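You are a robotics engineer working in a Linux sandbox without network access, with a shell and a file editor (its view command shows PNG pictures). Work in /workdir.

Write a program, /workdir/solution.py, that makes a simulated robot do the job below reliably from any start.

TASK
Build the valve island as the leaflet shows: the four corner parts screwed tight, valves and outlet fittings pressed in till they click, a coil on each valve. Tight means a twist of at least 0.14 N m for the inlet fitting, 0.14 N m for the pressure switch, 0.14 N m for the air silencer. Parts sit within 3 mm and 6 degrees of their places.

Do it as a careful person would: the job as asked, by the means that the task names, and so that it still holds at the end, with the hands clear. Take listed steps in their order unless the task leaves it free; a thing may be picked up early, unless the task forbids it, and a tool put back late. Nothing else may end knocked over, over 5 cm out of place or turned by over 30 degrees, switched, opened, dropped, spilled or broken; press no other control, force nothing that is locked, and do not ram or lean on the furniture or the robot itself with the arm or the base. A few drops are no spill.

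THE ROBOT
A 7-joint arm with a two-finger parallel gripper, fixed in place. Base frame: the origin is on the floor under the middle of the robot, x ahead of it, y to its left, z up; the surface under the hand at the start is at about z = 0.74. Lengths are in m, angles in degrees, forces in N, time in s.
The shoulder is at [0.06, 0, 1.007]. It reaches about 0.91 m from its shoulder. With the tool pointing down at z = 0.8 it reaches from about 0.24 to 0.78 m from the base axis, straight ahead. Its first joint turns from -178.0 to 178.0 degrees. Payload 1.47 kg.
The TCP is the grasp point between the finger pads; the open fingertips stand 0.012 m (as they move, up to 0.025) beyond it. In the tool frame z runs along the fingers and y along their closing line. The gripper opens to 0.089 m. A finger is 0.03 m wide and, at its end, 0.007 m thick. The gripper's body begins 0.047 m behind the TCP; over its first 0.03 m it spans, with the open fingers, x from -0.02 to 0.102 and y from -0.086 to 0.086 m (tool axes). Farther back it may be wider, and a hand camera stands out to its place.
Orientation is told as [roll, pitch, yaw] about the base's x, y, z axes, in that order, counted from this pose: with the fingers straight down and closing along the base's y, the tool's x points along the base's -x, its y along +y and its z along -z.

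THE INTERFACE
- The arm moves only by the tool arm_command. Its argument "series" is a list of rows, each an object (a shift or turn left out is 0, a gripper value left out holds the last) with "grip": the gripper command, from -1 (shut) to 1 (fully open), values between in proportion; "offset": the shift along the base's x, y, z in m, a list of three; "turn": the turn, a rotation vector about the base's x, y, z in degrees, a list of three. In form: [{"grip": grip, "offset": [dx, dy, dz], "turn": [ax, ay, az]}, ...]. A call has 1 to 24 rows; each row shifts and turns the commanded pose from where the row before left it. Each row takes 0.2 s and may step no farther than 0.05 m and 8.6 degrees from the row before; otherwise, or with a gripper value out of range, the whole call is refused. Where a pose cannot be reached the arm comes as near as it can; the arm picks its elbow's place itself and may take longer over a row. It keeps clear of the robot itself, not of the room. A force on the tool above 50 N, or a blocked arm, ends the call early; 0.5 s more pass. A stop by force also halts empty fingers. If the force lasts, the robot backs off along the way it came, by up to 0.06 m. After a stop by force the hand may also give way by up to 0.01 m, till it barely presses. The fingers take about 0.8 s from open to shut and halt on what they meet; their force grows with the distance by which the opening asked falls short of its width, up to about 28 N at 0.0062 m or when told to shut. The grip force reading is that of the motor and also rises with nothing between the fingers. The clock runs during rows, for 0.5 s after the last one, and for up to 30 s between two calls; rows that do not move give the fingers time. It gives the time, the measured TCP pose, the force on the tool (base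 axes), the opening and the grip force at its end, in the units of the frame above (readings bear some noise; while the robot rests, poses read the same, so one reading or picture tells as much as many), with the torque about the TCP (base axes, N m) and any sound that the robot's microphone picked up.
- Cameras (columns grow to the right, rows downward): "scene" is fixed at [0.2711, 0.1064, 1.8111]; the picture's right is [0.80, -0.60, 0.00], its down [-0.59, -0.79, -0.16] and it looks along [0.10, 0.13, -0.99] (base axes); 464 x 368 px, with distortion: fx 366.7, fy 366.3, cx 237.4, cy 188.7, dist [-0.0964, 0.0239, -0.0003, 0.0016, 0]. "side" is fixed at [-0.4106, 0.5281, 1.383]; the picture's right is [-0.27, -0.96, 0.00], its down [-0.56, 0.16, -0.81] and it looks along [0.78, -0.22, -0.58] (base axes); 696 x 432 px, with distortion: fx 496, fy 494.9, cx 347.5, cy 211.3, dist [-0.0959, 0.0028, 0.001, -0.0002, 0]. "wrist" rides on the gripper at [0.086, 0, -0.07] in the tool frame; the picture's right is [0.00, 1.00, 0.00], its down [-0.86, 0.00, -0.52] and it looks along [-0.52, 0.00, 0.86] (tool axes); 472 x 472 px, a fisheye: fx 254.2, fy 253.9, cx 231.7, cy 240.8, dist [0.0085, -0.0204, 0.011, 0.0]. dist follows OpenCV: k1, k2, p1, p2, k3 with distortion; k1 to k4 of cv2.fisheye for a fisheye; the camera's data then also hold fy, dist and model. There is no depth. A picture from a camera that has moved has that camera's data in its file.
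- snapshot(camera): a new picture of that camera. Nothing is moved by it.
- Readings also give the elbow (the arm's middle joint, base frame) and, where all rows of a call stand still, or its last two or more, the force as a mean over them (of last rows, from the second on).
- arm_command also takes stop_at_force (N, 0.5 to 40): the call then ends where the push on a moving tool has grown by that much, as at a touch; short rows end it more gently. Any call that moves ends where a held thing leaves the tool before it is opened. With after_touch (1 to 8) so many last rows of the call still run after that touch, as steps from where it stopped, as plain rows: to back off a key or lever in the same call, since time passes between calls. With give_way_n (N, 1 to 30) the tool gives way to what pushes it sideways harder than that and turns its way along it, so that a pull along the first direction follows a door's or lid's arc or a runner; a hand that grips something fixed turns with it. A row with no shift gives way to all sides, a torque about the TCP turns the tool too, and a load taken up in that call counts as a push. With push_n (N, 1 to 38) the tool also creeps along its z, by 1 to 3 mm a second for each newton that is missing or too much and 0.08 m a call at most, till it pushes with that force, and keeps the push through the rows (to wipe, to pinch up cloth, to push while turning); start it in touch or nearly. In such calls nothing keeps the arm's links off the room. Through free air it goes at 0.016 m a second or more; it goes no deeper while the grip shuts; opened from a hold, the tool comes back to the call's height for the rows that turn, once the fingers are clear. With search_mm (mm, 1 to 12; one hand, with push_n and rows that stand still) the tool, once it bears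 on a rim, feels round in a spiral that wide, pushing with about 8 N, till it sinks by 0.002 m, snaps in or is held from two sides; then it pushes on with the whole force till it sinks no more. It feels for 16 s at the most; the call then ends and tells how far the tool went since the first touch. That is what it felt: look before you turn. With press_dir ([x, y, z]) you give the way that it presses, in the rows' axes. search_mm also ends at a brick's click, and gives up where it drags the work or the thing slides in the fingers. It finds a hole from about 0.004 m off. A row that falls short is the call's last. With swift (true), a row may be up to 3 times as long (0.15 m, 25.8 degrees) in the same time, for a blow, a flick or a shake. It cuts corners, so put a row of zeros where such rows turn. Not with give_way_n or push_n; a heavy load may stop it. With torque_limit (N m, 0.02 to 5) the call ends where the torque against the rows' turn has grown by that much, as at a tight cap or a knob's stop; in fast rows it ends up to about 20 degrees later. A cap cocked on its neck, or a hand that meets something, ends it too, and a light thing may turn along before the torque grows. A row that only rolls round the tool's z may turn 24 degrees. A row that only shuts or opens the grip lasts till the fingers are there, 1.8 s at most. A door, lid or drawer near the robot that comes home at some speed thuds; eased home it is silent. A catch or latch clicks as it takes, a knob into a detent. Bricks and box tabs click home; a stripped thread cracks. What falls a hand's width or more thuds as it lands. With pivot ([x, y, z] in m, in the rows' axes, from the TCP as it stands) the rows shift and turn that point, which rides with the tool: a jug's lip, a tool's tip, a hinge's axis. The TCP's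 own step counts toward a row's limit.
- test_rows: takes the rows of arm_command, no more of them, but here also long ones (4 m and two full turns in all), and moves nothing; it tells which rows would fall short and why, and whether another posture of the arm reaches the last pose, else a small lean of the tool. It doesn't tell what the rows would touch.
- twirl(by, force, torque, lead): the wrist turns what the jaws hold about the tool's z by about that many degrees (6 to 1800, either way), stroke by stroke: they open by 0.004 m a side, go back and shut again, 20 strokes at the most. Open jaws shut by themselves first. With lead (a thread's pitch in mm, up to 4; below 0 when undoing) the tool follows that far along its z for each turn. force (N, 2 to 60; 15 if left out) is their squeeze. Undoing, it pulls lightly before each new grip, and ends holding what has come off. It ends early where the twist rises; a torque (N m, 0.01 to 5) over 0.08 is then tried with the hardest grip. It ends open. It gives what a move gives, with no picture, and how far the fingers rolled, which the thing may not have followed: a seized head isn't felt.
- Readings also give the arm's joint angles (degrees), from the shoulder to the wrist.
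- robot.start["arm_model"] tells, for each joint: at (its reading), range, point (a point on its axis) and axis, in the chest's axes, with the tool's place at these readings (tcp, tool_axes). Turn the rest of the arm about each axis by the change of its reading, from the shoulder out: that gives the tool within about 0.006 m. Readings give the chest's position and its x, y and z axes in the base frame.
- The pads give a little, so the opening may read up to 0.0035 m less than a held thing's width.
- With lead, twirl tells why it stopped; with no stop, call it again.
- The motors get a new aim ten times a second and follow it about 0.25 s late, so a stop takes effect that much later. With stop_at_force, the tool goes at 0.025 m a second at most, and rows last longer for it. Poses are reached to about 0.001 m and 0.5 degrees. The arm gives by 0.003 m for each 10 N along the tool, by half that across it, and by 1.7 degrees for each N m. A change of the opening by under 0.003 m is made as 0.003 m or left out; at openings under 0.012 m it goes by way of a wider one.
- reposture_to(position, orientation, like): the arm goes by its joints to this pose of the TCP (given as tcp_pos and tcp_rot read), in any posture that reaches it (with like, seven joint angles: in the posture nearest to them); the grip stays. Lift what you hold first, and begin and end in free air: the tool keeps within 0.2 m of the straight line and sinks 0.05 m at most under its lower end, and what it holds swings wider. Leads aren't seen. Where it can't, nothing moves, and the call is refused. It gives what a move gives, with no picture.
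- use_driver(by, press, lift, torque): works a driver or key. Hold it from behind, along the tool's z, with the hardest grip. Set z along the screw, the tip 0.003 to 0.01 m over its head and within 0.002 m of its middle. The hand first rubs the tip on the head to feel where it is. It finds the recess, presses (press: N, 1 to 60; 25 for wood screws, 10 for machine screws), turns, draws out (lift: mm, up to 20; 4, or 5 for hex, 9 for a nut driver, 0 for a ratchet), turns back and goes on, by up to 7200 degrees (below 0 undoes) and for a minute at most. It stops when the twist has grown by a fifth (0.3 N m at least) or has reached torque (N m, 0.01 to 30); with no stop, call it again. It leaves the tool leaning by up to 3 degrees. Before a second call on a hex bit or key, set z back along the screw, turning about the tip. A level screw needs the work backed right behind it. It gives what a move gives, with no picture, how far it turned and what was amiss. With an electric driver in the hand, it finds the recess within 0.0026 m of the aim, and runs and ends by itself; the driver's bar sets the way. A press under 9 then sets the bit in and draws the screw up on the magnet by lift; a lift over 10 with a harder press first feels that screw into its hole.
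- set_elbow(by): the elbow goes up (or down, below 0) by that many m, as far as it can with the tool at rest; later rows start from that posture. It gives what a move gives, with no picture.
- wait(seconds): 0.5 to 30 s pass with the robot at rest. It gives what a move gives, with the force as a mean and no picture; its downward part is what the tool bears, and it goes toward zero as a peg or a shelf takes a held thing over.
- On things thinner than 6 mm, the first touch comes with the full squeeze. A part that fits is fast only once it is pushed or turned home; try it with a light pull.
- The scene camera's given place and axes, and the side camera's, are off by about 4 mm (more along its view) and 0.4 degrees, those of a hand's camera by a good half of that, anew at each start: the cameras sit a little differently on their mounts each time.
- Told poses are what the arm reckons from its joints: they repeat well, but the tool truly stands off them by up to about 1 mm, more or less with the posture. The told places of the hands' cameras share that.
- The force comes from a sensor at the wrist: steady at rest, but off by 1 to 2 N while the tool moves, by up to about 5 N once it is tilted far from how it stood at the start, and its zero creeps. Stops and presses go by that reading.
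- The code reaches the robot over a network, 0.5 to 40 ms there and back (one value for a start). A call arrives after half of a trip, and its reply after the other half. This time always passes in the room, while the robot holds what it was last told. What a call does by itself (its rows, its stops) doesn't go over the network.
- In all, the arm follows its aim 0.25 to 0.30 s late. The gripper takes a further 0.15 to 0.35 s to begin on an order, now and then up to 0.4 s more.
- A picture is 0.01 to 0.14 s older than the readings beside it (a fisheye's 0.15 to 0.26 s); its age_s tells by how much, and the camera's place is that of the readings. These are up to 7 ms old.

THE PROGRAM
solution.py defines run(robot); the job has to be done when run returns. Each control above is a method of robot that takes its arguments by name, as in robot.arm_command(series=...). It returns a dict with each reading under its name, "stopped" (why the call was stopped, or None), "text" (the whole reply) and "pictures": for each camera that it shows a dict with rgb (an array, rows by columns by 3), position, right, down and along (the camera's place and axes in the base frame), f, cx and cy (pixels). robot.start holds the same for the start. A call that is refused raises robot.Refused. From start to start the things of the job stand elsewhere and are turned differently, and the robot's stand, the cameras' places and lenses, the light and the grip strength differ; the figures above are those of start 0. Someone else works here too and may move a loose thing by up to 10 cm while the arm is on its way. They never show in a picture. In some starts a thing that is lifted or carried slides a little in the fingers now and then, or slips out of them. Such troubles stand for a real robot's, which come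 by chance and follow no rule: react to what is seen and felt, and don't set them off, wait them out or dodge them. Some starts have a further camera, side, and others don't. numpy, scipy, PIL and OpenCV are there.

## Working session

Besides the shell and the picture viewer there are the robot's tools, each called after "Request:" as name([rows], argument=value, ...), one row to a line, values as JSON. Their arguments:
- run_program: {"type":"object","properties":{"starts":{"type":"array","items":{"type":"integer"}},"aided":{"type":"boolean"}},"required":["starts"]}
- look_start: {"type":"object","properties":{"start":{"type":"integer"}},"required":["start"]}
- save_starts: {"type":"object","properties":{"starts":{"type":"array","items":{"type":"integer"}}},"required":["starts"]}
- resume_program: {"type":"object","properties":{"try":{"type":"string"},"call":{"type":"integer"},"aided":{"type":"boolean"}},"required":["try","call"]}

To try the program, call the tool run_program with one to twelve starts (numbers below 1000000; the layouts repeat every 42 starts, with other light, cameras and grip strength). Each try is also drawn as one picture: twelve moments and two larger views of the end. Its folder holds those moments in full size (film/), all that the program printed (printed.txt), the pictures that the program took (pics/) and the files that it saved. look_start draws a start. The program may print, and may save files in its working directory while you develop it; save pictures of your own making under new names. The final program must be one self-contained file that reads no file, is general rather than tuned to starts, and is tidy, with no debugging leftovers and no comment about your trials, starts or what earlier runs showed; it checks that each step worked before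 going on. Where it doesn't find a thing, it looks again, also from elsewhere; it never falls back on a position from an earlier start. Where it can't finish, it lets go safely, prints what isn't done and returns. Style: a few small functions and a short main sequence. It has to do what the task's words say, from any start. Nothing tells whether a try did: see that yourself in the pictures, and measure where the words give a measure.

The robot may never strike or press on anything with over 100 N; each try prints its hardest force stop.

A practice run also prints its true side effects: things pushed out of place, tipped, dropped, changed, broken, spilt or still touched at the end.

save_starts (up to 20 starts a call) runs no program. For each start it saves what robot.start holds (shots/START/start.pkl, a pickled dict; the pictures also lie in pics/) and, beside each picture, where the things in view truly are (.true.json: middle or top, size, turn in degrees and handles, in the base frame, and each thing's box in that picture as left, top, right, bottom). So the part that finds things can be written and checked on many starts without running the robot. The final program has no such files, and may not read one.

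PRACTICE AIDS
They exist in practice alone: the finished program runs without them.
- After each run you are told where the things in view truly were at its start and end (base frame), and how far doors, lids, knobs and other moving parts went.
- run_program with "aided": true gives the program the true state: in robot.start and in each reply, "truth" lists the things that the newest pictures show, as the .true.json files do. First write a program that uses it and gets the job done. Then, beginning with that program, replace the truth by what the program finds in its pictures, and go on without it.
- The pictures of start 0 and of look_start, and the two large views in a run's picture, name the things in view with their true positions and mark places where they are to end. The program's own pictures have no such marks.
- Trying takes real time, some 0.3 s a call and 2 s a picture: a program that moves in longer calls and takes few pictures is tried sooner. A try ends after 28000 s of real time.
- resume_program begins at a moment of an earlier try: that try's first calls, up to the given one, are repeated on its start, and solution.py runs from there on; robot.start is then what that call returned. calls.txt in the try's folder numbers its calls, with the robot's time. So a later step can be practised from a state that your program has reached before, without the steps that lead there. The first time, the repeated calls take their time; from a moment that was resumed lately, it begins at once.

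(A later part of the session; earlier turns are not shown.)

```bash
cd /workdir && cat src/b_view.py
```

```text
# ---------------------------------------------------------------- pictures


def tool_pose(reading):
    R = Rotation.from_euler("xyz", reading["tcp_rot"], degrees=True).as_matrix() @ FINGERS_DOWN
    return pose(np.array(reading["tcp_pos"]) * 1000, R)


class Camera:
    """The wrist camera: its lens, its pose on the hand and its white balance."""

    def __init__(self, reading):
        data = reading["pictures"]["wrist"]
        self.focal, self.centre = np.array([data["f"], data["fy"]]), np.array([data["cx"], data["cy"]])
        self.bend, self.white = np.r_[data["dist"][::-1], 1], np.full(3, 180.0)
        told = pose(np.array(data["position"]) * 1000, np.array([data["right"], data["down"], data["along"]]).T)
        self.mount = np.linalg.inv(tool_pose(reading)) @ told


class View:
    """One wrist picture with the hand's pose at which it was taken."""

    def __init__(self, camera, reading, rgb):
        self.camera, self.rgb = camera, cv2.GaussianBlur(rgb.astype(np.float32), (0, 0), 0.6)
        self.hand = Thing("hand", tool_pose(reading), hand(round(reading["width"] * 1000), False))
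        self.raw = rgb  #DEV

    @property
    def T(self):
        return self.hand.T @ self.camera.mount

    @property
    def eye(self):
        return self.T[:3, 3]

    def project(self, points):
        T = self.T
        q = (points - T[:3, 3]) @ T[:3, :3]
        r = np.hypot(q[..., 0], q[..., 1]) + 1e-9
        angle = np.minimum(np.arctan2(r, q[..., 2]), 1.3)
        scale = angle * np.polyval(self.camera.bend, angle * angle) / r
        return q[..., :2] * scale[..., None] * self.camera.focal + self.camera.centre

    def rays(self, pixels):
        xy = (pixels - self.camera.centre) / self.camera.focal
        r = np.linalg.norm(xy, axis=-1, keepdims=True)
        angle = r / np.polyval(self.camera.bend, r * r)
        return np.concatenate([unit(xy) * np.sin(angle), np.cos(angle)], -1) @ self.T[:3, :3].T

    def shows(self, pixels):
        """Whether pixels lie in the lens's circle and above the gripper's body."""
        u, v = pixels[..., 0], pixels[..., 1]
        return (u > 3) & (u < 468) & (v > 3) & (v < 385) & (np.linalg.norm(pixels - self.camera.centre, axis=-1) < 265)

    def sample(self, pixels):
        return np.stack([map_coordinates(self.rgb[..., c], [pixels[..., 1], pixels[..., 0]], order=1, mode="nearest")
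                         for c in range(3)], -1) / self.camera.white


def match_edges(thing, view, others, reach, pieces=None):
    """Looks for the thing's edges within reach pixels of where they should show.

    Gives the model points, the pixels found, the edge normals and the weights of the matches."""
    eye = view.eye
    local, tangent, piece = thing.shape.edges(spot(np.linalg.inv(thing.T), eye))
    rays = apply(thing.T, local) - eye
    distance = np.linalg.norm(rays, axis=1)
    aside = unit(np.cross(tangent @ thing.T[:3, :3].T, rays)) * distance[:, None] / 450
    pairs = np.vstack([rays + aside, rays - aside])
    depth, hit, colour = cast([thing, view.hand, *others], eye, pairs)
    colour = thing.shape.lit(thing.T, apply(np.linalg.inv(thing.T), eye + pairs * np.minimum(depth, 9)[:, None]), colour)
    depth, hit, colour = (a.reshape(2, -1) for a in (depth, hit, colour))
    pixel = view.project(eye + rays)
    change = PALETTE[colour[0]] - PALETTE[colour[1]]
    tinted = np.isin(colour, NEUTRAL, invert=True).any(0)
    usable = ((hit == piece).any(0) & ((depth.min(0) - 1) * distance > -5) & view.shows(pixel)
              & (np.linalg.norm(change, axis=1) > 0.2) & (colour != HAND).all(0)
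              & (tinted | (colour != STEEL).all(0)))
    if pieces is not None:
        usable &= np.isin(piece, pieces)
    local, pixel, change = local[usable], pixel[usable], change[usable]
    normal = unit(view.project(eye + (rays + aside)[usable]) - pixel)
    steps = np.arange(-np.ceil(reach) - 1, np.ceil(reach) + 1.1, 0.5)
    profile = np.einsum("nsc,nc->ns", view.sample(pixel[:, None] + steps[:, None] * normal[:, None]), unit(change))
    slope, steps = profile[:, 2:] - profile[:, :-2], steps[1:-1]
    left, middle, right = slope[:, :-2], slope[:, 1:-1], slope[:, 2:]
    peaks = np.where((middle >= left) & (middle >= right), np.maximum(middle, 0), 0)
    best = np.arange(len(peaks)), (peaks * np.exp(-(steps[1:-1] / reach) ** 2)).argmax(1)
    shift = steps[1:-1][best[1]] + np.clip((right - left)[best] / (4 * (2 * middle - left - right)[best] + 1e-9), -0.25, 0.25)
    weight = np.clip(peaks[best] / np.linalg.norm(change, axis=1) / 0.12, 0, 1) ** 2
    return local, pixel + shift[:, None] * normal, normal, weight


def match_rings(manifold, view, *_):
    """Like match_edges, but coarse and far-reaching: matches the middles of the manifold's rings by their colour."""
    window, found = grid(spread(20, 0.8), spread(20, 0.8), [0]), []
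    for colour, x, y in RINGS:
        pixels = view.project(apply(manifold.T, window + [x, y, 0]))
        red, _, blue = np.log(view.sample(pixels) + 0.05).T
        tint = (red - blue - np.median(red - blue)) * (1 if colour == "orange" else -1)
        tint = (tint - tint.max() / 3).clip(0) + 1e-9
        middle = tint @ window / tint.sum()
        on_ring = tint @ (np.abs(np.linalg.norm(window - middle, axis=1) - 8.7) < 3) / tint.sum()
        pixel = view.project(spot(manifold.T, middle + [x, y, 0]))
        found += [([x, y, 0], pixel, normal, float(on_ring > 0.8 and view.shows(pixels).mean() > 0.8)) for normal in np.eye(2)]
    return [np.array(column, float) for column in zip(*found)]


def misfit(T, views, matches):
    """Distances in pixels between the model's edges and the matched ones."""
    return np.concatenate([np.sum((view.project(apply(T, local)) - pixel) * normal, 1)
                           for view, (local, pixel, normal, _) in zip(views, matches)])


def nudged(T, step, centre=(0, 0, 0), axes=np.eye(3)):
    """A pose shifted by step[:3] and turned by step[3:] about one of its points."""
    R = turn(step[..., 3:] @ axes.T) @ T[..., :3, :3]
    return pose(spot(T, centre) + step[..., :3] @ axes.T - R @ np.asarray(centre, float), R)


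# How far a fit may shift and turn a thing: a slab on the table, a loose part, a part in the jaws.
SLIDING, TUMBLING, SLIPPING = (20, 20, 0, 0, 0, 10), (4, 4, 3, 8, 8, 10), (0.3, 0.3, 5, 0.2, 3, 0.2)


def fit(thing, views, others, freedom, reaches=(4, 2, 1.5), pieces=None, axes=np.eye(3), camera=None, match=match_edges):
    """Moves the thing onto its edges in the views, within the given six spreads; a camera is calibrated along with it.

    Gives the share of the expected edges that were found."""
    start, centre, mount = thing.T, thing.shape.middle, camera and camera.mount
    freedom = np.r_[freedom, [3, 3, 3, 0.3, 0.3, 0.3] if camera else []]
    free = np.flatnonzero(freedom)
    values = np.zeros(len(free))

    def errors(values):
        step = np.zeros(12)
        step[free] = values * freedom[free]
        thing.T = nudged(start, step[:6], centre, axes)
        if camera:
            camera.mount = nudged(mount, step[6:])
        return misfit(thing.T, views, matches)

    for reach in reaches:
        matches = [match(thing, view, others, reach, pieces) for view in views]
        weight = np.concatenate([m[3] for m in matches])
        if len(weight) < 8:
            return 0.0
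        for _ in range(4):
            error = errors(values)
            slopes = np.stack([(errors(values + 1e-3 * e) - error) / 1e-3 for e in np.eye(len(free))], 1)
            pull = slopes.T * weight / (1 + (error / (0.3 * reach)) ** 2) ** 2
            values = values - np.linalg.solve(pull @ slopes + np.eye(len(free)), pull @ error + values)
        error = errors(values)
    return float(np.mean(weight * np.exp(-error ** 2)))


def climb(score, poses, spreads, centre=(0, 0, 0), keep=8, rounds=6, tries=30):
    """Improves the best of many poses by ever smaller random steps. Gives poses and scores, best first."""
    values = np.concatenate([score(poses[i:i + 4000]) for i in range(0, len(poses), 4000)])
    best = np.argsort(-values)[:keep]
    poses, random = poses[best], np.random.default_rng(0)
    for k in range(rounds):
        steps = random.normal(size=(tries, 6)) * spreads * 0.7 ** k
        steps[0] = 0
        trials = nudged(poses[:, None], steps, centre)
        values = score(trials.reshape(-1, 4, 4)).reshape(len(poses), tries)
        poses = trials[np.arange(len(poses)), values.argmax(1)]
    order = np.argsort(-values.max(1))
    return poses[order], values.max(1)[order]


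# ---------------------------------------------------------------- finding the manifold, the trays and the leaflet


def outline_score(kind, views, band=7):
    """Scores poses by how much brighter the picture is just inside the thing's top edge than just outside it."""
    shape = SHAPES[kind]
    (a, b, c), centre = shape.half[0], shape.centre[0]
    side = np.repeat([X, Y, -X, -Y], 6, 0)
    rim = centre + c * Z + (side + np.cross(Z, side) * np.tile(spread(1, 1 / 3), 4)[:, None]) * [a, b, 0]
    points = np.vstack([rim - band * side, rim + (band + c) * side])
    pictures = []
    for view in views:
        light = np.log(cv2.GaussianBlur(view.rgb.mean(2), (0, 0), 1.5) + 9)
        pixels = grid(np.arange(0, 472, 4), np.arange(0, 472, 4))[:, ::-1]
        clear = view.shows(pixels) & (cast([view.hand], view.eye, view.rays(pixels))[1] < 0)
        clear = cv2.erode(clear.reshape(118, 118).astype(np.uint8), np.ones((3, 3))).repeat(4, 0).repeat(4, 1)
        pictures.append(np.where(clear, light, np.nan))

    def score(poses):
        total, seen = 0, 0
        for view, light in zip(views, pictures):
            u, v = np.moveaxis(view.project(apply(poses, points)).round().astype(int).clip(0, 471), -1, 0)
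            contrast = (light[v, u][:, :24] - light[v, u][:, 24:]).clip(-0.25, 0.25) * 4
            total, seen = total + np.nan_to_num(contrast), seen + np.isfinite(contrast)
        return (total / (seen + 0.2)).mean(1)
    return score


def flat_poses(kind, frame, xs, ys, yaws):
    x, y, yaw = grid(xs, ys, yaws).T
    return frame @ pose(np.c_[x, y, 0 * x], about(Z, yaw)) @ RESTING[kind]


RING_PIECES = range(1, 17)


def colour_score(shape, view):
    """Scores poses by how well the tops of the shape's coloured rods and blocks show in their colours."""
    chosen = np.flatnonzero(np.isin(shape.colour, [*NEUTRAL, BLACK], invert=True) & (shape.half[:, 2] > 2))
    tops = shape.centre[chosen] + shape.half[chosen] * Z
    maps = np.array([cv2.GaussianBlur(cv2.dilate(cv2.medianBlur(m, 3), np.ones((5, 5))), (0, 0), 3) for m in likeness(view.rgb / view.camera.white)])

    def score(poses):
        u, v = np.moveaxis(view.project(apply(poses, tops)).round().astype(int).clip(0, 471), -1, 0)
        return maps[shape.colour[chosen], v, u].sum(1) / 255 / (len(chosen) + 4)
    return score


def right_way_round(manifold, view):
    """Whether the rings that should be orange are redder than those that should be blue."""
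    circle = about(Z, np.arange(0, 360, 20)) @ X * 8.7
    red, _, blue = view.sample(view.project(apply(manifold.T, np.vstack([circle + [x, y, 0] for _, x, y in RINGS])))).T
    orange_side, blue_side = np.log((red + 0.05) / (blue + 0.05)).reshape(2, -1).mean(1)
    return orange_side > blue_side


def find_manifold(view, frame, shape):
    """The manifold somewhere round the frame's origin, a bright slab whose rings and mounted parts fit, and its score."""
    span, outline, colours = np.arange(-192, 193, 12), outline_score("manifold", [view]), colour_score(shape, view)
    poses, _ = climb(lambda T: outline(T) + 2 * colours(T), flat_poses("manifold", frame, span, span, np.arange(0, 360, 6)),
                     (6, 6, 0, 0, 0, 3), keep=24)
    tried, found = [], []
    for T in poses:
        if all(np.abs(apply(T, 100 * np.eye(3)) - apply(other, 100 * np.eye(3))).max() > 12 for other in tried):
            thing = Thing("manifold", T, shape)
            fit(thing, [view], [], SLIDING, (6, 3), [0, *range(RING_PIECES.stop, len(shape.half))])
            edges = fit(thing, [view], [], SLIDING, (3, 2, 1.5), range(1, len(shape.half)))
            tried.append(T)
            found.append((thing, edges * right_way_round(thing, view) * (1 + outline(thing.T[None])[0] + 2 * colours(thing.T[None])[0])))
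    log("  options", [(float(round(q, 2)), t.T[:2, 3].round().tolist()) for t, q in sorted(found, key=lambda pair: -pair[1])[:3]])  #DEV
    return max(found, key=lambda pair: pair[1])


def find_slab(kind, views, frame, xs, ys, yaws, others):
    poses, _ = climb(outline_score(kind, views), flat_poses(kind, frame, xs, ys, yaws), (6, 6, 0, 0, 0, 2))
    thing = Thing(kind, poses[0])
    if fit(thing, views, others, SLIDING, (6, 3, 2)) < 0.2:
        raise Trouble(f"a {kind} was not found")
    return thing
```

```bash
cd /workdir && cat src/c_find.py
```

```text
# ---------------------------------------------------------------- finding the parts

PIXELS = np.dstack(np.meshgrid(np.arange(472), np.arange(386)))
SUNK = 9
KEY_COLOURS = {"silencer": ["bronze", "brass"], "inlet": ["purple"], "switch": ["teal"], "orange fitting": ["orange"],
               "blue fitting": ["blue"], "green valve": ["green"], "red valve": ["red"], "white valve": ["black", "yellow"],
               "coil": ["black"]}
IMPORTANCE = np.array([{"yellow": 6, "copper": 2, "purple": 2, "steel": 0.6}.get(name, 1) for name in NAMES])


def likeness(rgb):
    """From 0 to 255: how well each pixel suits each of the COLOURS, compared with the one that it suits best."""
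    light, scores = np.log(rgb + 0.05).astype(np.float32), []
    for wanted, (shade, hue) in zip(np.log(PALETTE + 0.05), SHADING):
        tint = wanted - wanted.mean() + [1e-6, 0, -1e-6]
        axes = np.array([np.full(3, 1 / 3), unit(tint), unit(np.cross(tint, [1, 1, 1]))])
        axes /= np.array([[shade], [hue + 0.22 * np.linalg.norm(tint)], [hue]])
        error = light @ axes.T.astype(np.float32) - (axes @ wanted).astype(np.float32)
        scores.append(float(np.log(abs(np.linalg.det(axes)))) - 0.5 * np.einsum("...k,...k", error, error))
    scores = np.array(scores, np.float32)
    for colour, alike in ((PLATE, NEUTRAL), (STEEL, [STEEL, SHADE]), (BLACK, [BLACK, HAND])):
        scores[colour] = scores[alike].max(0)
    return (255 * np.exp(np.maximum(scores - np.maximum(scores.max(0), -3), -9))).astype(np.uint8)


def find_table(views, frame):
    """The rectangle that has the table's colour, square to its front edge. The frame's x runs from tray to tray."""
    xs, ys = np.arange(-440, 960, 8), np.arange(-360, 600, 4)
    points = apply(frame, grid(xs, ys, [TABLE]))
    votes = 1e4 * np.outer(np.abs(xs - 300) < 450, np.abs(ys) < 135).ravel()
    for view in views:
        pixels = view.project(points)
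        near = view.shows(pixels) & (np.linalg.norm(points - view.eye, axis=1) < 700)
        votes += near * (likeness(view.sample(pixels))[NAMES.index("table")] - 100.0)
    mask = cv2.morphologyEx((votes > 0).reshape(len(xs), -1).astype(np.uint8), cv2.MORPH_OPEN, np.ones((3, 5)))
    _, labels, stats, _ = cv2.connectedComponentsWithStats(mask)
    top, columns = labels == 1 + stats[1:, cv2.CC_STAT_AREA].argmax(), np.abs(xs - 300) < 500
    slope, edge = siegelslopes(ys[top.argmax(1)][columns], xs[columns])
    frame = frame @ pose([0, edge, TABLE], about(Z, np.degrees(np.arctan(slope))))
    x, y, _ = apply(np.linalg.inv(frame), points[top.ravel()]).T
    shape = Shape(("table", -20, 0, (np.ptp(x) / 2, y.max() / 2)), step=40)
    return Thing("table", frame @ pose([(x.min() + x.max()) / 2, y.max() / 2, 0]), shape)


class Backdrop:
    """What a view would show of the known things alone: their distance and colour at each pixel."""

    def __init__(self, view, things):
        self.view, self.things = view, things
        self.rays, self.likeness = view.rays(PIXELS).astype(np.float32), likeness(view.rgb[:386] / view.camera.white)
        self.depth, self.colour = np.where(view.shows(PIXELS), np.inf, 0), np.zeros(PIXELS.shape[:2], np.uint8)
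        for thing in (view.hand, *things):
            self.add(thing)
        self.depth[np.isinf(self.depth)] = 0

    def add(self, thing):
        pixels = self.view.project(apply(thing.T, thing.shape.hull))
        (u0, v0), (u1, v1) = np.clip([pixels.min(0) - 2, pixels.max(0) + 3], 0, PIXELS[-1, -1] + 1).astype(int)
        for v in range(v0, v1, 48):
            for u in range(u0, u1, 48):
                tile = np.s_[v:min(v + 48, v1), u:min(u + 48, u1)]
                depth, _, colour = (a.reshape(self.depth[tile].shape) for a in cast([thing], self.view.eye, self.rays[tile].reshape(-1, 3)))
                nearer = depth < self.depth[tile]
                self.depth[tile][nearer] = 0 if thing.kind in ("hand", "leaflet", "aside") else depth[nearer]
                self.colour[tile][nearer] = colour[nearer]

    def gain(self, colour, v, u):
        """From -1 to 1: how much better the colour numbers explain the pixels than the known things do."""
        suited = self.likeness[colour, v, u] / 255
        return suited - np.maximum(self.likeness[self.colour[v, u], v, u] / 255, 0.5 - suited)

    def sights(self, poses, shape):
        toward = np.einsum("ni,nij->nj", self.view.eye - spot(poses, shape.middle), poses[:, :3, :3])
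        return (toward @ SIGHTS.T).argmax(1)

    def evidence(self, poses, shape):
        """For each pose of a shape: the area for it less the area against it, the area that can tell, and the share in sight."""
        local, colour, area = (table[self.sights(poses, shape)] for table in shape.skin)
        points, colour = apply(poses, local), shape.lit(poses, local, colour)
        u, v = np.moveaxis(self.view.project(points).round().astype(int).clip(0, PIXELS[-1, -1]), -1, 0)
        shown = np.linalg.norm(points - self.view.eye, axis=-1) < self.depth[v, u] + 1
        weight = shown * area[:, None] * IMPORTANCE[colour]
        telling = colour != self.colour[v, u]
        return np.array([np.sum(self.gain(colour, v, u) * weight, 1), np.sum(weight * telling, 1), shown.mean(1)])

    def blobs(self, colour):
        """Rays to unexplained spots of a colour that are about as large as a part."""
        mask = (self.gain(NAMES.index(colour), PIXELS[..., 1], PIXELS[..., 0]) > 0.5) & (self.depth > 0) & (self.depth < 450)
        mask = cv2.morphologyEx(mask.astype(np.uint8), cv2.MORPH_OPEN, np.ones((2, 2)))
        _, labels, stats, centres = cv2.connectedComponentsWithStats(mask)
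        areas = np.bincount(labels.ravel(), (self.depth.ravel() / self.view.camera.focal[0]) ** 2)
        least = 12 if colour == "yellow" else 45
        return self.view.rays(centres[1:][(areas[1:] > least) & (areas[1:] < 4000)])


@lru_cache(None)
def postures(kind):
    """Turns in which a part may be found; first those in which it rests on a flat top."""
    yaws = about(Z, np.arange(0, 360, 15))[:, None]
    if "valve" in kind:
        resting = yaws @ turn([[0, 0, 0], [90, 0, 0], [-90, 0, 0], [0, 90, 0], [0, -90, 0]])
        return resting.reshape(-1, 3, 3), (yaws @ swing(directions(50)[10:], Z)).reshape(-1, 3, 3)
    return np.vstack([yaws[:, 0] @ about(Y, 90), about(Y, [0, 180])]), (yaws @ about(Y, [30, 60, 120])).reshape(-1, 3, 3)


def guesses(kind, colour, eye, ray):
    """Poses that would show a part's colour along a ray: the resting ones and the leaning ones."""
    shape, found = SHAPES[kind], []
    for turns, levels in zip(postures(kind), ([0, 16 - SUNK, 16, 27 - SUNK, 27, 60.5], [0])):
        points, colours, _ = (table[(-ray @ turns @ SIGHTS.T).argmax(1)] for table in shape.skin)
        share = (colours == NAMES.index(colour))[..., None] + 1e-6
        anchor = (turns @ (np.sum(points * share, 1) / share.sum(1))[..., None])[..., 0]
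        height = TABLE + np.c_[levels] - (turns[:, 2] @ shape.hull.T).min(1) + anchor[:, 2]
        found.append(pose(eye + ray * ((height - eye[2]) / ray[2])[..., None] - anchor, turns).reshape(-1, 4, 4))
    return found


def hovering(poses, shape, ground):
    """How far poses are from resting on the ground; upright parts may also sit in a hole."""
    gap = ground.gap(apply(poses, shape.hull[::5]))
    in_hole = (poses[:, 2, 2] > 0.98) & (poses[:, 2, 3] > TABLE + 4) & (gap < -SUNK / 2)
    return np.abs(gap + SUNK * in_hole)


def quality_of(part, backdrops):
    gain, area, share = sum(backdrop.evidence(part.T[None], part.shape) for backdrop in backdrops)[:, 0]
    return min(1, gain / (area + 50)) * min(1, share / 0.6)


def settle(kind, resting, leaning, backdrops, ground):
    """The resting pose near the given ones that explains the pictures best and, if better, a leaning one; with scores."""
    shape = SHAPES[kind]
    centre = shape.middle

    def score(poses):
        gain = sum(backdrop.evidence(poses, shape)[0] for backdrop in backdrops) / len(backdrops)
        return gain - 20 * np.clip(hovering(poses, shape, ground) - 1, 0, None)

    off = hovering(resting, shape, ground)
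    poses, scores = climb(score, resting[off <= max(2, off.min())], (3, 3, 0, 0, 0, 8), centre, keep=6, rounds=5, tries=20)
    found = [(Thing(kind, poses[0]), scores[0])]
    if quality_of(found[0][0], backdrops) > 0.2:
        others, gains = climb(score, np.vstack([poses[:2], leaning]), (3, 3, 3, 10, 10, 10), centre, keep=6, rounds=7)
        if gains[0] > 1.1 * scores[0] + 15:
            found.append((Thing(kind, others[0]), gains[0]))
    return found


def showing(backdrops, point, most=4):
    """The backdrops that give the best sight of a point."""
    found = []
    for backdrop in backdrops:
        u, v = backdrop.view.project(point).round().astype(int).clip(0, PIXELS[-1, -1])
        distance = np.linalg.norm(point - backdrop.view.eye)
        if backdrop.depth[v, u] > distance - 15:
            found.append((distance, backdrop))
    return [backdrop for _, backdrop in sorted(found, key=lambda pair: pair[0])[:most]]


def candidates(kind, backdrops, ground):
    """Parts of a kind that might explain the unexplained spots, each with its score and the backdrops that show it."""
    found, sure = [], []
    for backdrop, colour in product(backdrops, KEY_COLOURS[kind]):
        eye = backdrop.view.eye
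        for ray in backdrop.blobs(colour):
            if sure and np.isfinite(cast(sure, eye, ray[None])[0][0]):
                continue
            near = showing(backdrops, eye + ray * (TABLE + 25 - eye[2]) / ray[2]) or [backdrop]
            for part, score in settle(kind, *guesses(kind, colour, eye, ray), near, ground):
                quality = quality_of(part, near)
                if quality > 0.1:
                    found.append((score * quality, part, near))
                if quality > 0.5 and fit(Thing(kind, part.T), [b.view for b in near], backdrop.things, TUMBLING) > 0.45:
                    sure.append(part)
    return found


def find_parts(wanted, backdrops, ground, table, others, trust):
    """Finds as many of the wanted kinds (a list with repeats) as the backdrops leave unexplained, clear ones first."""
    wanted, found, refined = list(wanted), [], {}
    options = [option for kind in sorted(set(wanted)) for option in candidates(kind, backdrops, ground)]
    options.sort(key=lambda option: -option[0] * trust(option[1]))
    for (least_colours, least_edges), (_, guess, near) in product([(0.25, 0.5), (0.25, 0.35), (0.1, 0.55), (0.25, 0.2)], options):
        on_table = (np.abs(spot(np.linalg.inv(table.T), guess.middle)) < table.shape.half[0] + 10)[:2].all()
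        if guess.kind not in wanted or not on_table or any(overlap(guess, other) > 0.2 for other in others + found):
            continue
        if not trust(guess) or quality_of(guess, near) < least_colours:
            continue
        if guess not in refined:
            part = Thing(guess.kind, guess.T)
            refined[guess] = part, refine(part, [backdrop.view for backdrop in near], [*backdrops[0].things, *found], ground)
        part, edges = refined[guess]
        if edges * min(1, trust(part)) > least_edges:
            part.quality = quality_of(guess, near)  #DEV
            found.append(part)
            wanted.remove(part.kind)
            for backdrop in backdrops if wanted else []:
                backdrop.add(part)
    return found


def overlap(part, other):
    """The share of a part's outside that lies within another part."""
    offsets = np.abs(apply(np.linalg.inv(other.T) @ part.T, part.shape.hull)[:, None] - other.shape.centre)
    return (offsets < other.shape.half).all(2).any(1).mean()


def at_rest(part, ground):
    """The nearest pose in which the part rests squarely on the ground or in a hole."""
    up = part.T[2, :3]
    rests = np.vstack([X, -X, Y, -Y, Z] if part.family == "valve" else [unit(up * [1, 1, 0]), Z, -Z])
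    centre = part.shape.middle
    T = nudged(part.T, np.zeros(6), centre)
    T[:3, :3] = swing(T[:3, :3] @ rests[(rests @ up).argmax()], Z) @ T[:3, :3]
    T[:3, 3] += spot(part.T, centre) - spot(T, centre)
    gap = ground.gap(apply(T, part.shape.hull))
    T[2, 3] -= gap + (SUNK if T[2, 2] > 0.99 and T[2, 3] - gap > TABLE + SUNK and gap < -SUNK / 2 and part.kind != "coil" else 0)
    return T


def leans(part, rest, things, ground):
    """Whether a part's pose is far from any rest, or the part has something beside it to lean on."""
    hull = apply(part.T, part.shape.hull)
    around = ground.at(hull[:, None] + 5 * np.array([X, -X, Y, -Y]))
    neighbours = [apply(other.T, other.shape.hull[::3]) for other in things if other.family in GRIP_ZONE and np.linalg.norm(other.middle - part.middle) < 70]
    return (part.T[2, :3] @ rest[2, :3] < np.cos(np.radians(14)) or np.ptp(around) > 5
            or any(np.linalg.norm(hull[::3, None] - points, axis=2).min() < 4 for points in neighbours))


def refine(part, views, others, ground):
    """Fits a part to its edges, at rest unless leaning suits them clearly better. Gives the share of edges found."""
    leaning = Thing(part.kind, part.T)
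    free = fit(leaning, views, others, TUMBLING)
    rests = [at_rest(part, ground), at_rest(leaning, ground)]
    rests = [Thing(part.kind, T) for T in rests[:1 + (np.abs(rests[0] - rests[1]).max() > 1)]]
    square, k = max((fit(rest, views, others, (4, 4, 0.3, 0.3, 0.3, 10), (4, 2, 1.5)), k) for k, rest in enumerate(rests))
    part.T = rests[k].T
    if free > 1.15 * square + 0.03 and leans(leaning, part.T, others, ground):
        sunk = -ground.gap(apply(leaning.T, part.shape.hull))
        if sunk > 1 and leaning.T[2, 2] < 0.8:
            toward = unit(views[-1].eye - leaning.middle)
            leaning.T = pose(toward * min(sunk - 0.5, 5)) @ leaning.T
            free = fit(leaning, views, others, (1, 1, 0.2, 1, 1, 3), (2, 1.5))
        part.T = leaning.T if free > 1.15 * square + 0.03 else part.T
    if part.kind == "coil" and part.T[2, 2] < 0:
        part.T = part.T @ pose(22 * Z, about(X, 180))
    part.info = (square, free)  #DEV
    return max(square, free)
```

```bash
cd /workdir && cat src/d_arm.py src/e_world.py
```

```text
# ---------------------------------------------------------------- moving

AXIS = np.array([60.0, 0.0, 0.0])
OPEN = 88.8


class Trouble(Exception):
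    """A step that did not work out."""


class Relief:
    """The height of the highest thing over every square millimetre."""
    CORNER, SIZE = (-500, -900), (1700, 2100)

    def __init__(self, things, grow=0):
        self.z = np.full(self.SIZE, TABLE, np.float32)
        for thing in things:
            (x, y), patch = self.patch(thing.shape, thing.T.tobytes())
            window = self.z[x:x + patch.shape[0], y:y + patch.shape[1]]
            np.maximum(window, patch, out=window)
        self.z = (cv2.dilate if grow >= 0 else cv2.erode)(self.z, np.ones((2 * abs(grow) + 1,) * 2))

    @classmethod
    @lru_cache(60)
    def patch(cls, shape, packed_pose):
        thing = Thing("", np.frombuffer(packed_pose).reshape(4, 4), shape)
        hull = apply(thing.T, shape.hull)[:, :2] - cls.CORNER
        low, high = (np.clip(v, 0, cls.SIZE).astype(int) for v in (hull.min(0) - 1, hull.max(0) + 3))
        points = grid(np.arange(low[0], high[0]), np.arange(low[1], high[1]), [0]) + np.r_[cls.CORNER, 0]
        eye = points.mean(0) + 1e6 * Z
        depth = np.concatenate([cast([thing], eye, row - eye)[0] for row in np.array_split(points, len(points) // 2000 + 1)])
        return low, (1e6 * (1 - np.minimum(depth, 1))).reshape(high - low).astype(np.float32)

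    def at(self, points):
        x, y = ((points[..., k] + (0.5 - self.CORNER[k])).astype(np.int32) for k in (0, 1))
        return self.z.take(x * self.SIZE[1] + y, mode="clip")

    def gap(self, points):
        """How far each set of points stays above everything."""
        return (points[..., 2] - self.at(points)).min(-1)


def to_polar(T):
    """Azimuth, radius and height of tool poses, then yaw from the azimuth, roll and tilt."""
    x, y, z = np.moveaxis(T[..., :3, 3] - AXIS, -1, 0)
    azimuth = np.degrees(np.arctan2(y, x))
    yaw, roll, tilt = Rotation.from_matrix(T[..., :3, :3] @ FINGERS_DOWN).as_euler("ZXY", degrees=True).T
    return np.stack([azimuth, np.hypot(x, y), z, (yaw - azimuth) % 360, roll, tilt], -1)


def from_polar(values):
    azimuth, radius, z, yaw, roll, tilt = np.moveaxis(np.asarray(values, float), -1, 0)
    p = AXIS + about(Z, azimuth) @ X * radius[..., None] + np.multiply.outer(z, Z)
    return pose(p, about(Z, azimuth + yaw) @ about(X, roll) @ about(Y, tilt) @ FINGERS_DOWN)


def between(corners, step=47, angle=8.2):
    """Tool poses along a chain of polar corners, no more than a row apart."""
    poses = []
    for a, b in zip(corners[:-1], corners[1:]):
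        fine = from_polar(np.linspace(a, b, 21))
        way = np.linalg.norm(np.diff(fine[:, :3, 3], axis=0), axis=1).max()
        roll = np.degrees(Rotation.from_matrix(fine[1:, :3, :3] @ fine[:-1, :3, :3].transpose(0, 2, 1)).magnitude()).max()
        poses += list(from_polar(np.linspace(a, b, int(np.ceil(20 * max(way / step, roll / angle) - 1e-3)) + 1))[1:])
    return np.array(poses or [from_polar(corners[-1])])


class Kinematics:
    def __init__(self, start):
        model, chest, origin = start["arm_model"], np.array(start["chest axes"]).T, np.array(start["chest position"])
        self.at, self.limits = np.array(model["at"]), np.array(model["range"]).T
        self.points, self.axes = (np.array(model["point"]) @ chest.T + origin) * 1000, unit(np.array(model["axis"]) @ chest.T)
        self.tool = pose((chest @ model["tcp"] + origin) * 1000, chest @ np.array(model["tool_axes"]).T)

    def forward(self, q):
        T, points, axes = np.tile(np.eye(4), (len(q), 1, 1)), [], []
        for point, axis, angle in zip(self.points, self.axes, (q - self.at).T):
            points.append(spot(T, point))
            axes.append(T[:, :3, :3] @ axis)
            R = about(axis, angle)
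            T = T @ pose(point - R @ point, R)
        return T @ self.tool, np.stack(points, 1), np.stack(axes, 1)

    def solve(self, poses):
        """Joint angles with the elbow up, a strain (infinite where out of reach) and points round the wrist."""
        wrist, polar = poses[:, :3, 3] - 230 * poses[:, :3, 2] - AXIS, to_polar(poses)
        q = np.tile([0.0, 10, 0, 105, 0, 65, 0], (len(poses), 1))
        q[:, 0] = np.degrees(np.arctan2(wrist[:, 1], wrist[:, 0]))
        q[:, 6] = 180 - polar[:, 3]
        moving = [0, 1, 3, 4, 5, 6]
        for _ in range(16):
            T, points, axes = self.forward(q)
            twist = Rotation.from_matrix(poses[:, :3, :3] @ T[:, :3, :3].transpose(0, 2, 1)).as_rotvec()
            error = np.hstack([(poses - T)[:, :3, 3] / 300, twist])
            J = np.concatenate([np.cross(axes, T[:, None, :3, 3] - points) / 300, axes], 2)[:, moving]
            step = np.linalg.solve(J @ J.transpose(0, 2, 1) + 1e-3 * np.eye(6), J @ error[..., None])[..., 0]
            q[:, moving] += np.degrees(step / np.maximum(1, np.abs(step).max(1, keepdims=True) / 0.4))
        excess = np.c_[(np.abs(q[:, 6]) - 125) / 40, (np.abs(q[:, 4]) - 60) / 50, (45 - q[:, 5]) / 30,
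                       (q[:, 5] - 115) / 25, (55 - q[:, 3]) / 22, (q[:, 3] - 145) / 34].clip(0)
        fine = (np.linalg.norm(error, axis=1) < 3e-3) & (excess.max(1) < 1)
        joints = np.stack([points[:, 6], points[:, 5], 0.7 * points[:, 5] + 0.3 * points[:, 3]], 1)
        return q, np.where(fine, (excess ** 2).sum(1), np.inf), (joints[:, :, None] + 60 * directions(20)).reshape(len(q), -1, 3)


class Arm:
    """Moves the tool through poses and keeps the newest reading."""

    def __init__(self, robot):
        self.robot, self.reading, self.aim = robot, robot.start, tool_pose(robot.start)
        self.kinematics, self.heard = Kinematics(robot.start), ""

    @property
    def T(self):
        return tool_pose(self.reading)

    @property
    def width(self):
        return self.reading["width"] * 1000

    @property
    def force(self):
        return np.array(self.reading.get("mean force", self.reading["contact_force"]))

    def send(self, name, **arguments):
        self.reading = getattr(self.robot, name)(**arguments)
        self.heard += self.reading["text"].partition("heard")[2].split("\n")[0]
        if "left the tool" in (self.reading["stopped"] or ""):
            self.aim = self.T
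            raise Trouble("the part slipped out of the jaws")

    def call(self, name, **arguments):
        """Calls a control that leaves the arm wherever it ends."""
        self.send(name, **arguments)
        self.aim = self.T
        return self.reading["stopped"] or ""

    def follow(self, poses, width=None, rest=0, **options):
        """Steps through the poses; gives the reason if that ended early."""
        rows = []
        for T in poses:
            twist = Rotation.from_matrix(T[:3, :3] @ self.aim[:3, :3].T).as_rotvec(degrees=True)
            rows.append({"offset": ((T - self.aim)[:3, 3] / 1000).tolist(), "turn": twist.tolist()})
            self.aim = T
        rows += [{} for _ in range(rest)]
        if width is not None:
            rows[0]["grip"] = float(np.clip(2 * width / OPEN - 1, -1, 1))
        for first in range(0, len(rows), 24):
            self.send("arm_command", series=rows[first:first + 24], **options)
            if self.reading["stopped"] or "out of reach" in self.reading["text"]:
                self.aim = self.T
                return self.reading["stopped"] or "out of reach"
        return None

    def shift(self, by, step=40, **options):
        n = int(np.linalg.norm(by) / step) + 1
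        return self.follow(pose(np.outer(np.arange(1, n + 1) / n, by)) @ self.aim, **options)

    def settle(self):
        """In free air: takes half of the difference between the measured pose and the aim as lasting."""
        twist = Rotation.from_matrix(self.T[:3, :3] @ self.aim[:3, :3].T).as_rotvec(degrees=True)
        self.aim = nudged(self.aim, np.r_[(self.T - self.aim)[:3, 3], twist] / 2)

    def grip(self, width):
        self.follow([], width, rest=1)

    def push(self, force, twist=0.0):
        """Presses along the tool and yields to the sides; a twist to and fro lets a chamfer find its way."""
        swings = (0, 0, 0, 0, 0, 0, 1, 1, -1, -1, -1, -1, 1, 1, 0, 0) if twist else (0,) * 10
        self.call("arm_command", series=[{"turn": [0, 0, twist * k]} for k in swings], push_n=force, give_way_n=1)

    def raise_elbow(self):
        """Undoes the elbow's drift to the side."""
        q = self.kinematics.solve(self.aim[None])[0]
        sag = self.kinematics.forward(q)[1][0, 3, 2] - self.reading["elbow"][2] * 1000
        if sag > 12:
            aim = self.aim
            self.call("set_elbow", by=min(0.3, sag / 1000))
            log("elbow", round(sag), self.reading["joint angles"][2], (self.T - aim)[:3, 3].round(1))  #DEV
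            self.follow([aim], rest=2)

    def repost(self, T):
        """Goes to a pose in free air by the joints, ending with the elbow up."""
        q = self.kinematics.solve(T[None])[0][0]
        angles = Rotation.from_matrix(T[:3, :3] @ FINGERS_DOWN).as_euler("xyz", degrees=True)
        self.call("reposture_to", position=(T[:3, 3] / 1000).tolist(), orientation=angles.tolist(), like=q.tolist())

    def route(self, start, goal, relief, points):
        """Poses from start to goal that carry the points (tool axes) over everything, or None."""
        a, b = to_polar(start), to_polar(goal)
        hubs = [np.r_[v[0], np.clip(v[1], 300, 600), v[2], np.clip(v[3], 35, 325), 0, 0] for v in (a, b)]
        upright = np.abs(np.r_[a[4:], b[4:]]).max() < 20 or abs(a[3] - b[3]) < 40
        for middle in ([[], hubs] if upright else [hubs]):
            corners = np.array([a, *middle, b])
            lift = max(0, 8 - relief.gap(apply(between(corners, 14, 4), points)).min())
            poses = between(np.vstack([a, corners + lift * np.eye(6)[2], b]) if lift else corners)
            q, strain, wrist = self.kinematics.solve(poses)
            if np.isfinite(strain[min(2, len(poses) - 1):]).all() and relief.gap(wrist).min() > 0 and poses[:, 2, 3].max() < 1150:
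                return poses
        return None


# ---------------------------------------------------------------- looking round


def work_azimuth(data):
    """Roughly where the coloured parts lie, from the fixed camera's picture."""
    rgb = data["rgb"] + 10.0
    tint = np.log(rgb / np.median(rgb.reshape(-1, 3), 0))
    tint -= tint.mean(2, keepdims=True)
    v, u = np.nonzero((np.ptp(tint, axis=2) > 0.6) & ((tint[..., 0] > 0) | (np.abs(tint[..., 1] - tint[..., 2]) > 0.3)))
    rays = np.c_[(u - data["cx"]) / data["f"], (v - data["cy"]) / data["f"], 1 + 0 * u]
    rays, eye = rays @ np.array([data["right"], data["down"], data["along"]]), np.array(data["position"]) * 1000
    x, y, _ = (eye + rays * (TABLE - eye[2]) / rays[:, 2:] - AXIS).T
    azimuths = np.degrees(np.arctan2(y, x))[np.abs(np.hypot(x, y) - 535) < 315]
    if len(azimuths) < 20:
        raise Trouble("no parts show in the fixed camera's picture")
    return np.mean(np.percentile(azimuths, [10, 90])) + 10


class Cell:
    """The robot and what it knows of the things on the table."""

    def __init__(self, robot):
        self.robot, self.arm, self.camera = robot, Arm(robot), Camera(robot.start)
        self.parts, self.trays, self.keep_out, self.failed, self.doubted = [], [], [], [], []
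        self.manifold = self.leaflet = self.table = self.frame = self.held = self.taken_from = self.last_seen = None
        self.calibrated, self.surveys = False, 0

    def things(self, *without):
        things = [self.manifold, self.leaflet, *self.trays, *self.parts]
        return [thing for thing in things if thing and thing not in without]

    def relief(self, grow, *without):
        return Relief(self.things(*without) + self.keep_out, grow)

    def ground(self):
        """What parts can rest on, a little shrunk to allow for errors."""
        return Relief([self.manifold, *self.trays, *self.keep_out[2:]], -2)

    def backdrop(self, view, *without):
        return Backdrop(view, [self.table, *self.things(*without), *self.keep_out])

    def snap(self):
        return View(self.camera, self.arm.reading, self.robot.snapshot(camera="wrist")["pictures"]["wrist"]["rgb"])

    def outline(self, width=None):
        """Points round the hand and what it holds, in tool axes."""
        points = hand(round(width or self.arm.width)).hull[::3]
        return np.vstack([points, apply(self.held.T, self.held.shape.hull)]) if self.held else points

    def go(self, goals, width=None):
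        """Moves to the first of the goals that can be reached; gives its number."""
        relief, points = self.relief(9), self.outline(max(width or 0, self.arm.width))
        for k, goal in enumerate(goals):
            poses = self.arm.route(self.arm.aim, goal, relief, points)
            if poses is not None:
                stopped = self.arm.follow(poses, width, rest=2)
                if stopped:
                    raise Trouble(f"the arm stopped on its way: {stopped}")
                self.arm.raise_elbow()
                return k
        raise Trouble("no free way")

    def look(self, point, distance, yaw=None, width=None):
        """A picture of a point from above, with the tool's yaw near the given or the present one."""
        azimuth, wanted = to_polar(pose(point))[0], to_polar(self.arm.aim)[3]
        wanted = wanted if yaw is None else (yaw - azimuth) % 360
        yaws, leans, extras = grid(np.r_[wanted, np.arange(40, 321, 20)], [0, 15, 30], [0, 25, 50, 100]).T
        lean = about(about(Z, azimuth) @ -Y, leans)
        R = lean @ about(Z, azimuth + yaws) @ FINGERS_DOWN
        goals = pose(point + lean @ Z * (distance + extras)[:, None] - R @ self.camera.mount[:3, 3], R)
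        cost = np.abs(yaws - wanted) / 90 + leans / 10 + extras / 30 + self.arm.kinematics.solve(goals)[1]
        cost[self.relief(9).gap(apply(goals, self.outline(width))) < 8] = np.inf
        self.go(goals[np.argsort(cost)[:min(12, np.isfinite(cost).sum())]], width)
        return self.snap()


def overview(cell, azimuth):
    """A picture from high over the table's front."""
    cell.go([from_polar([azimuth, 410, 1090, 90, 0, 0])], OPEN)
    return cell.snap()


def tray_white(trays, views):
    points = np.vstack([apply(tray.T, grid(spread(110, 20), spread(120, 20), [0])) for tray in trays])
    pixels = [view.project(points) for view in views]
    return np.median(np.vstack([view.sample(p[view.shows(p)]) * view.camera.white for view, p in zip(views, pixels)]), 0)


def surroundings(frame, leaflet):
    """Blocks round the bin, the partition and the leaflet's stand."""
    stand = Shape(*[("table", z, z + 20, (214, 156 - z * 0.577), 0, 150) for z in range(0, 240, 20)], step=50)
    return [Thing("aside", frame, Shape(("table", TABLE, 870, (100, 150), -250, 270), step=50)),
            Thing("aside", frame, Shape(("table", TABLE, 1300, (50, 300), -300, -100), step=50)),
            Thing("aside", leaflet.T @ pose(R=about(X, -60)) @ pose(-4 * Z), stand)]


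def find_furniture(cell, guess):
    """Finds the manifold (searching from an azimuth), the leaflet, the trays and the table. Gives the views taken."""
    shape = cell.manifold.shape if cell.manifold else SHAPES["manifold"]
    azimuths = list(guess + np.array([0, 20, -20, 40, -40]))
    for _ in range(6):
        azimuth = azimuths.pop(0) if azimuths else guess
        frame, views = pose(from_polar([azimuth, 460, 0, 0, 0, 0])[:3, 3], about(Z, azimuth - 90)), [overview(cell, azimuth)]
        manifold, score = find_manifold(views[0], frame, shape)
        if score > 0.2 and abs(to_polar(manifold.T)[0] - azimuth) > 12:
            azimuths.insert(0, to_polar(manifold.T)[0])
        elif score > 0.45:
            break
    else:
        raise Trouble("the manifold was not found")
    azimuth = to_polar(manifold.T)[0]
    views += [overview(cell, azimuth + offset) for offset in (-40, -15, 15, 40)]
    frame = pose(manifold.T[:3, 3] * [1, 1, 0], about(Z, azimuth - 90))
    yaws, span = np.arange(-44, 45, 4), np.arange(-210, 211, 14)
    leaflet = find_slab("leaflet", views, frame, span, np.arange(40, 310, 14), yaws, [manifold])
    trays = [find_slab("tray", views, frame, side * np.arange(170, 450, 14), span, yaws, [manifold, leaflet]) for side in (-1, 1)]
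    left, right = (tray.T[:3, 3] for tray in trays)
    cell.manifold, cell.leaflet, cell.trays, cell.frame = manifold, leaflet, trays, pose(left * [1, 1, 0], swing(X, unit(right - left)))
    cell.camera.white = tray_white(trays, views)
    cell.table, cell.keep_out = find_table(views, cell.frame), surroundings(cell.frame, leaflet)
    return views


def calibrate(cell, views):
    """Corrects the camera's told pose on the manifold's rings, seen in the given views and from three sides."""
    manifold, azimuth = cell.manifold, to_polar(cell.manifold.T)[0]
    close = [cell.look(manifold.T[:3, 3] - about(Z, azimuth + yaw) @ X * 15, 180, azimuth + yaw) for yaw in (60, 180, 300)]
    for match, reaches in ((match_rings, (40, 10, 5)), (match_edges, (2, 1.5, 1.5))):
        fit(manifold, views + close, [], SLIDING, reaches, RING_PIECES, camera=cell.camera, match=match)
    quality = fit(manifold, close, [], SLIDING, (1.5,), RING_PIECES)
    log("calibrated", round(quality, 2))  #DEV
    if quality < 0.6:
        raise Trouble("the camera could not be calibrated")
    cell.calibrated = True


def survey(cell, wanted, views):
    """Looks over the trays and the table round them, from other places each time, and finds the wanted parts."""
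    aside, ahead, twist = [(0, 0, 0), (-50, 25, 25), (50, -25, -25)][cell.surveys % 3]
    cell.surveys += 1
    yaw = np.degrees(np.arctan2(*cell.frame[1::-1, 1])) + 180 + twist
    left, right = (tray.T[:3, 3] for tray in cell.trays)
    places = [(left, 150), (left, -50), (0.65 * left + 0.35 * right, -50), (0.65 * left + 0.35 * right, 110),
              (0.35 * left + 0.65 * right, 110), (0.35 * left + 0.65 * right, -50), (right, -50), (right, 170)]
    close = [cell.look(point + cell.frame[:3, :2] @ [aside, back + ahead], 250, yaw, OPEN) for point, back in places]
    cell.parts = []
    for thing in (cell.manifold, *cell.trays):
        fit(thing, views + close, cell.things(thing), (3, 3, 0, 0, 0, 1), (3, 1.5), RING_PIECES if thing is cell.manifold else None)
    backdrops = [cell.backdrop(view) for view in close]
    cell.parts = find_parts(wanted, backdrops, cell.ground(), cell.table, [], lambda p: 0.5 if p.is_near(cell.doubted, 20) else 1)
    log("survey", len(cell.parts), "of", len(wanted), "; ".join(f"{p.kind} {p.middle.round().astype(int).tolist()} {p.T[2, 2]:.2f} q{p.quality:.2f} e{max(p.info):.2f}" for p in cell.parts if p.T[2, 2] < 0.99 or p.quality < 0.45 or max(p.info) < 0.45))  #DEV
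```

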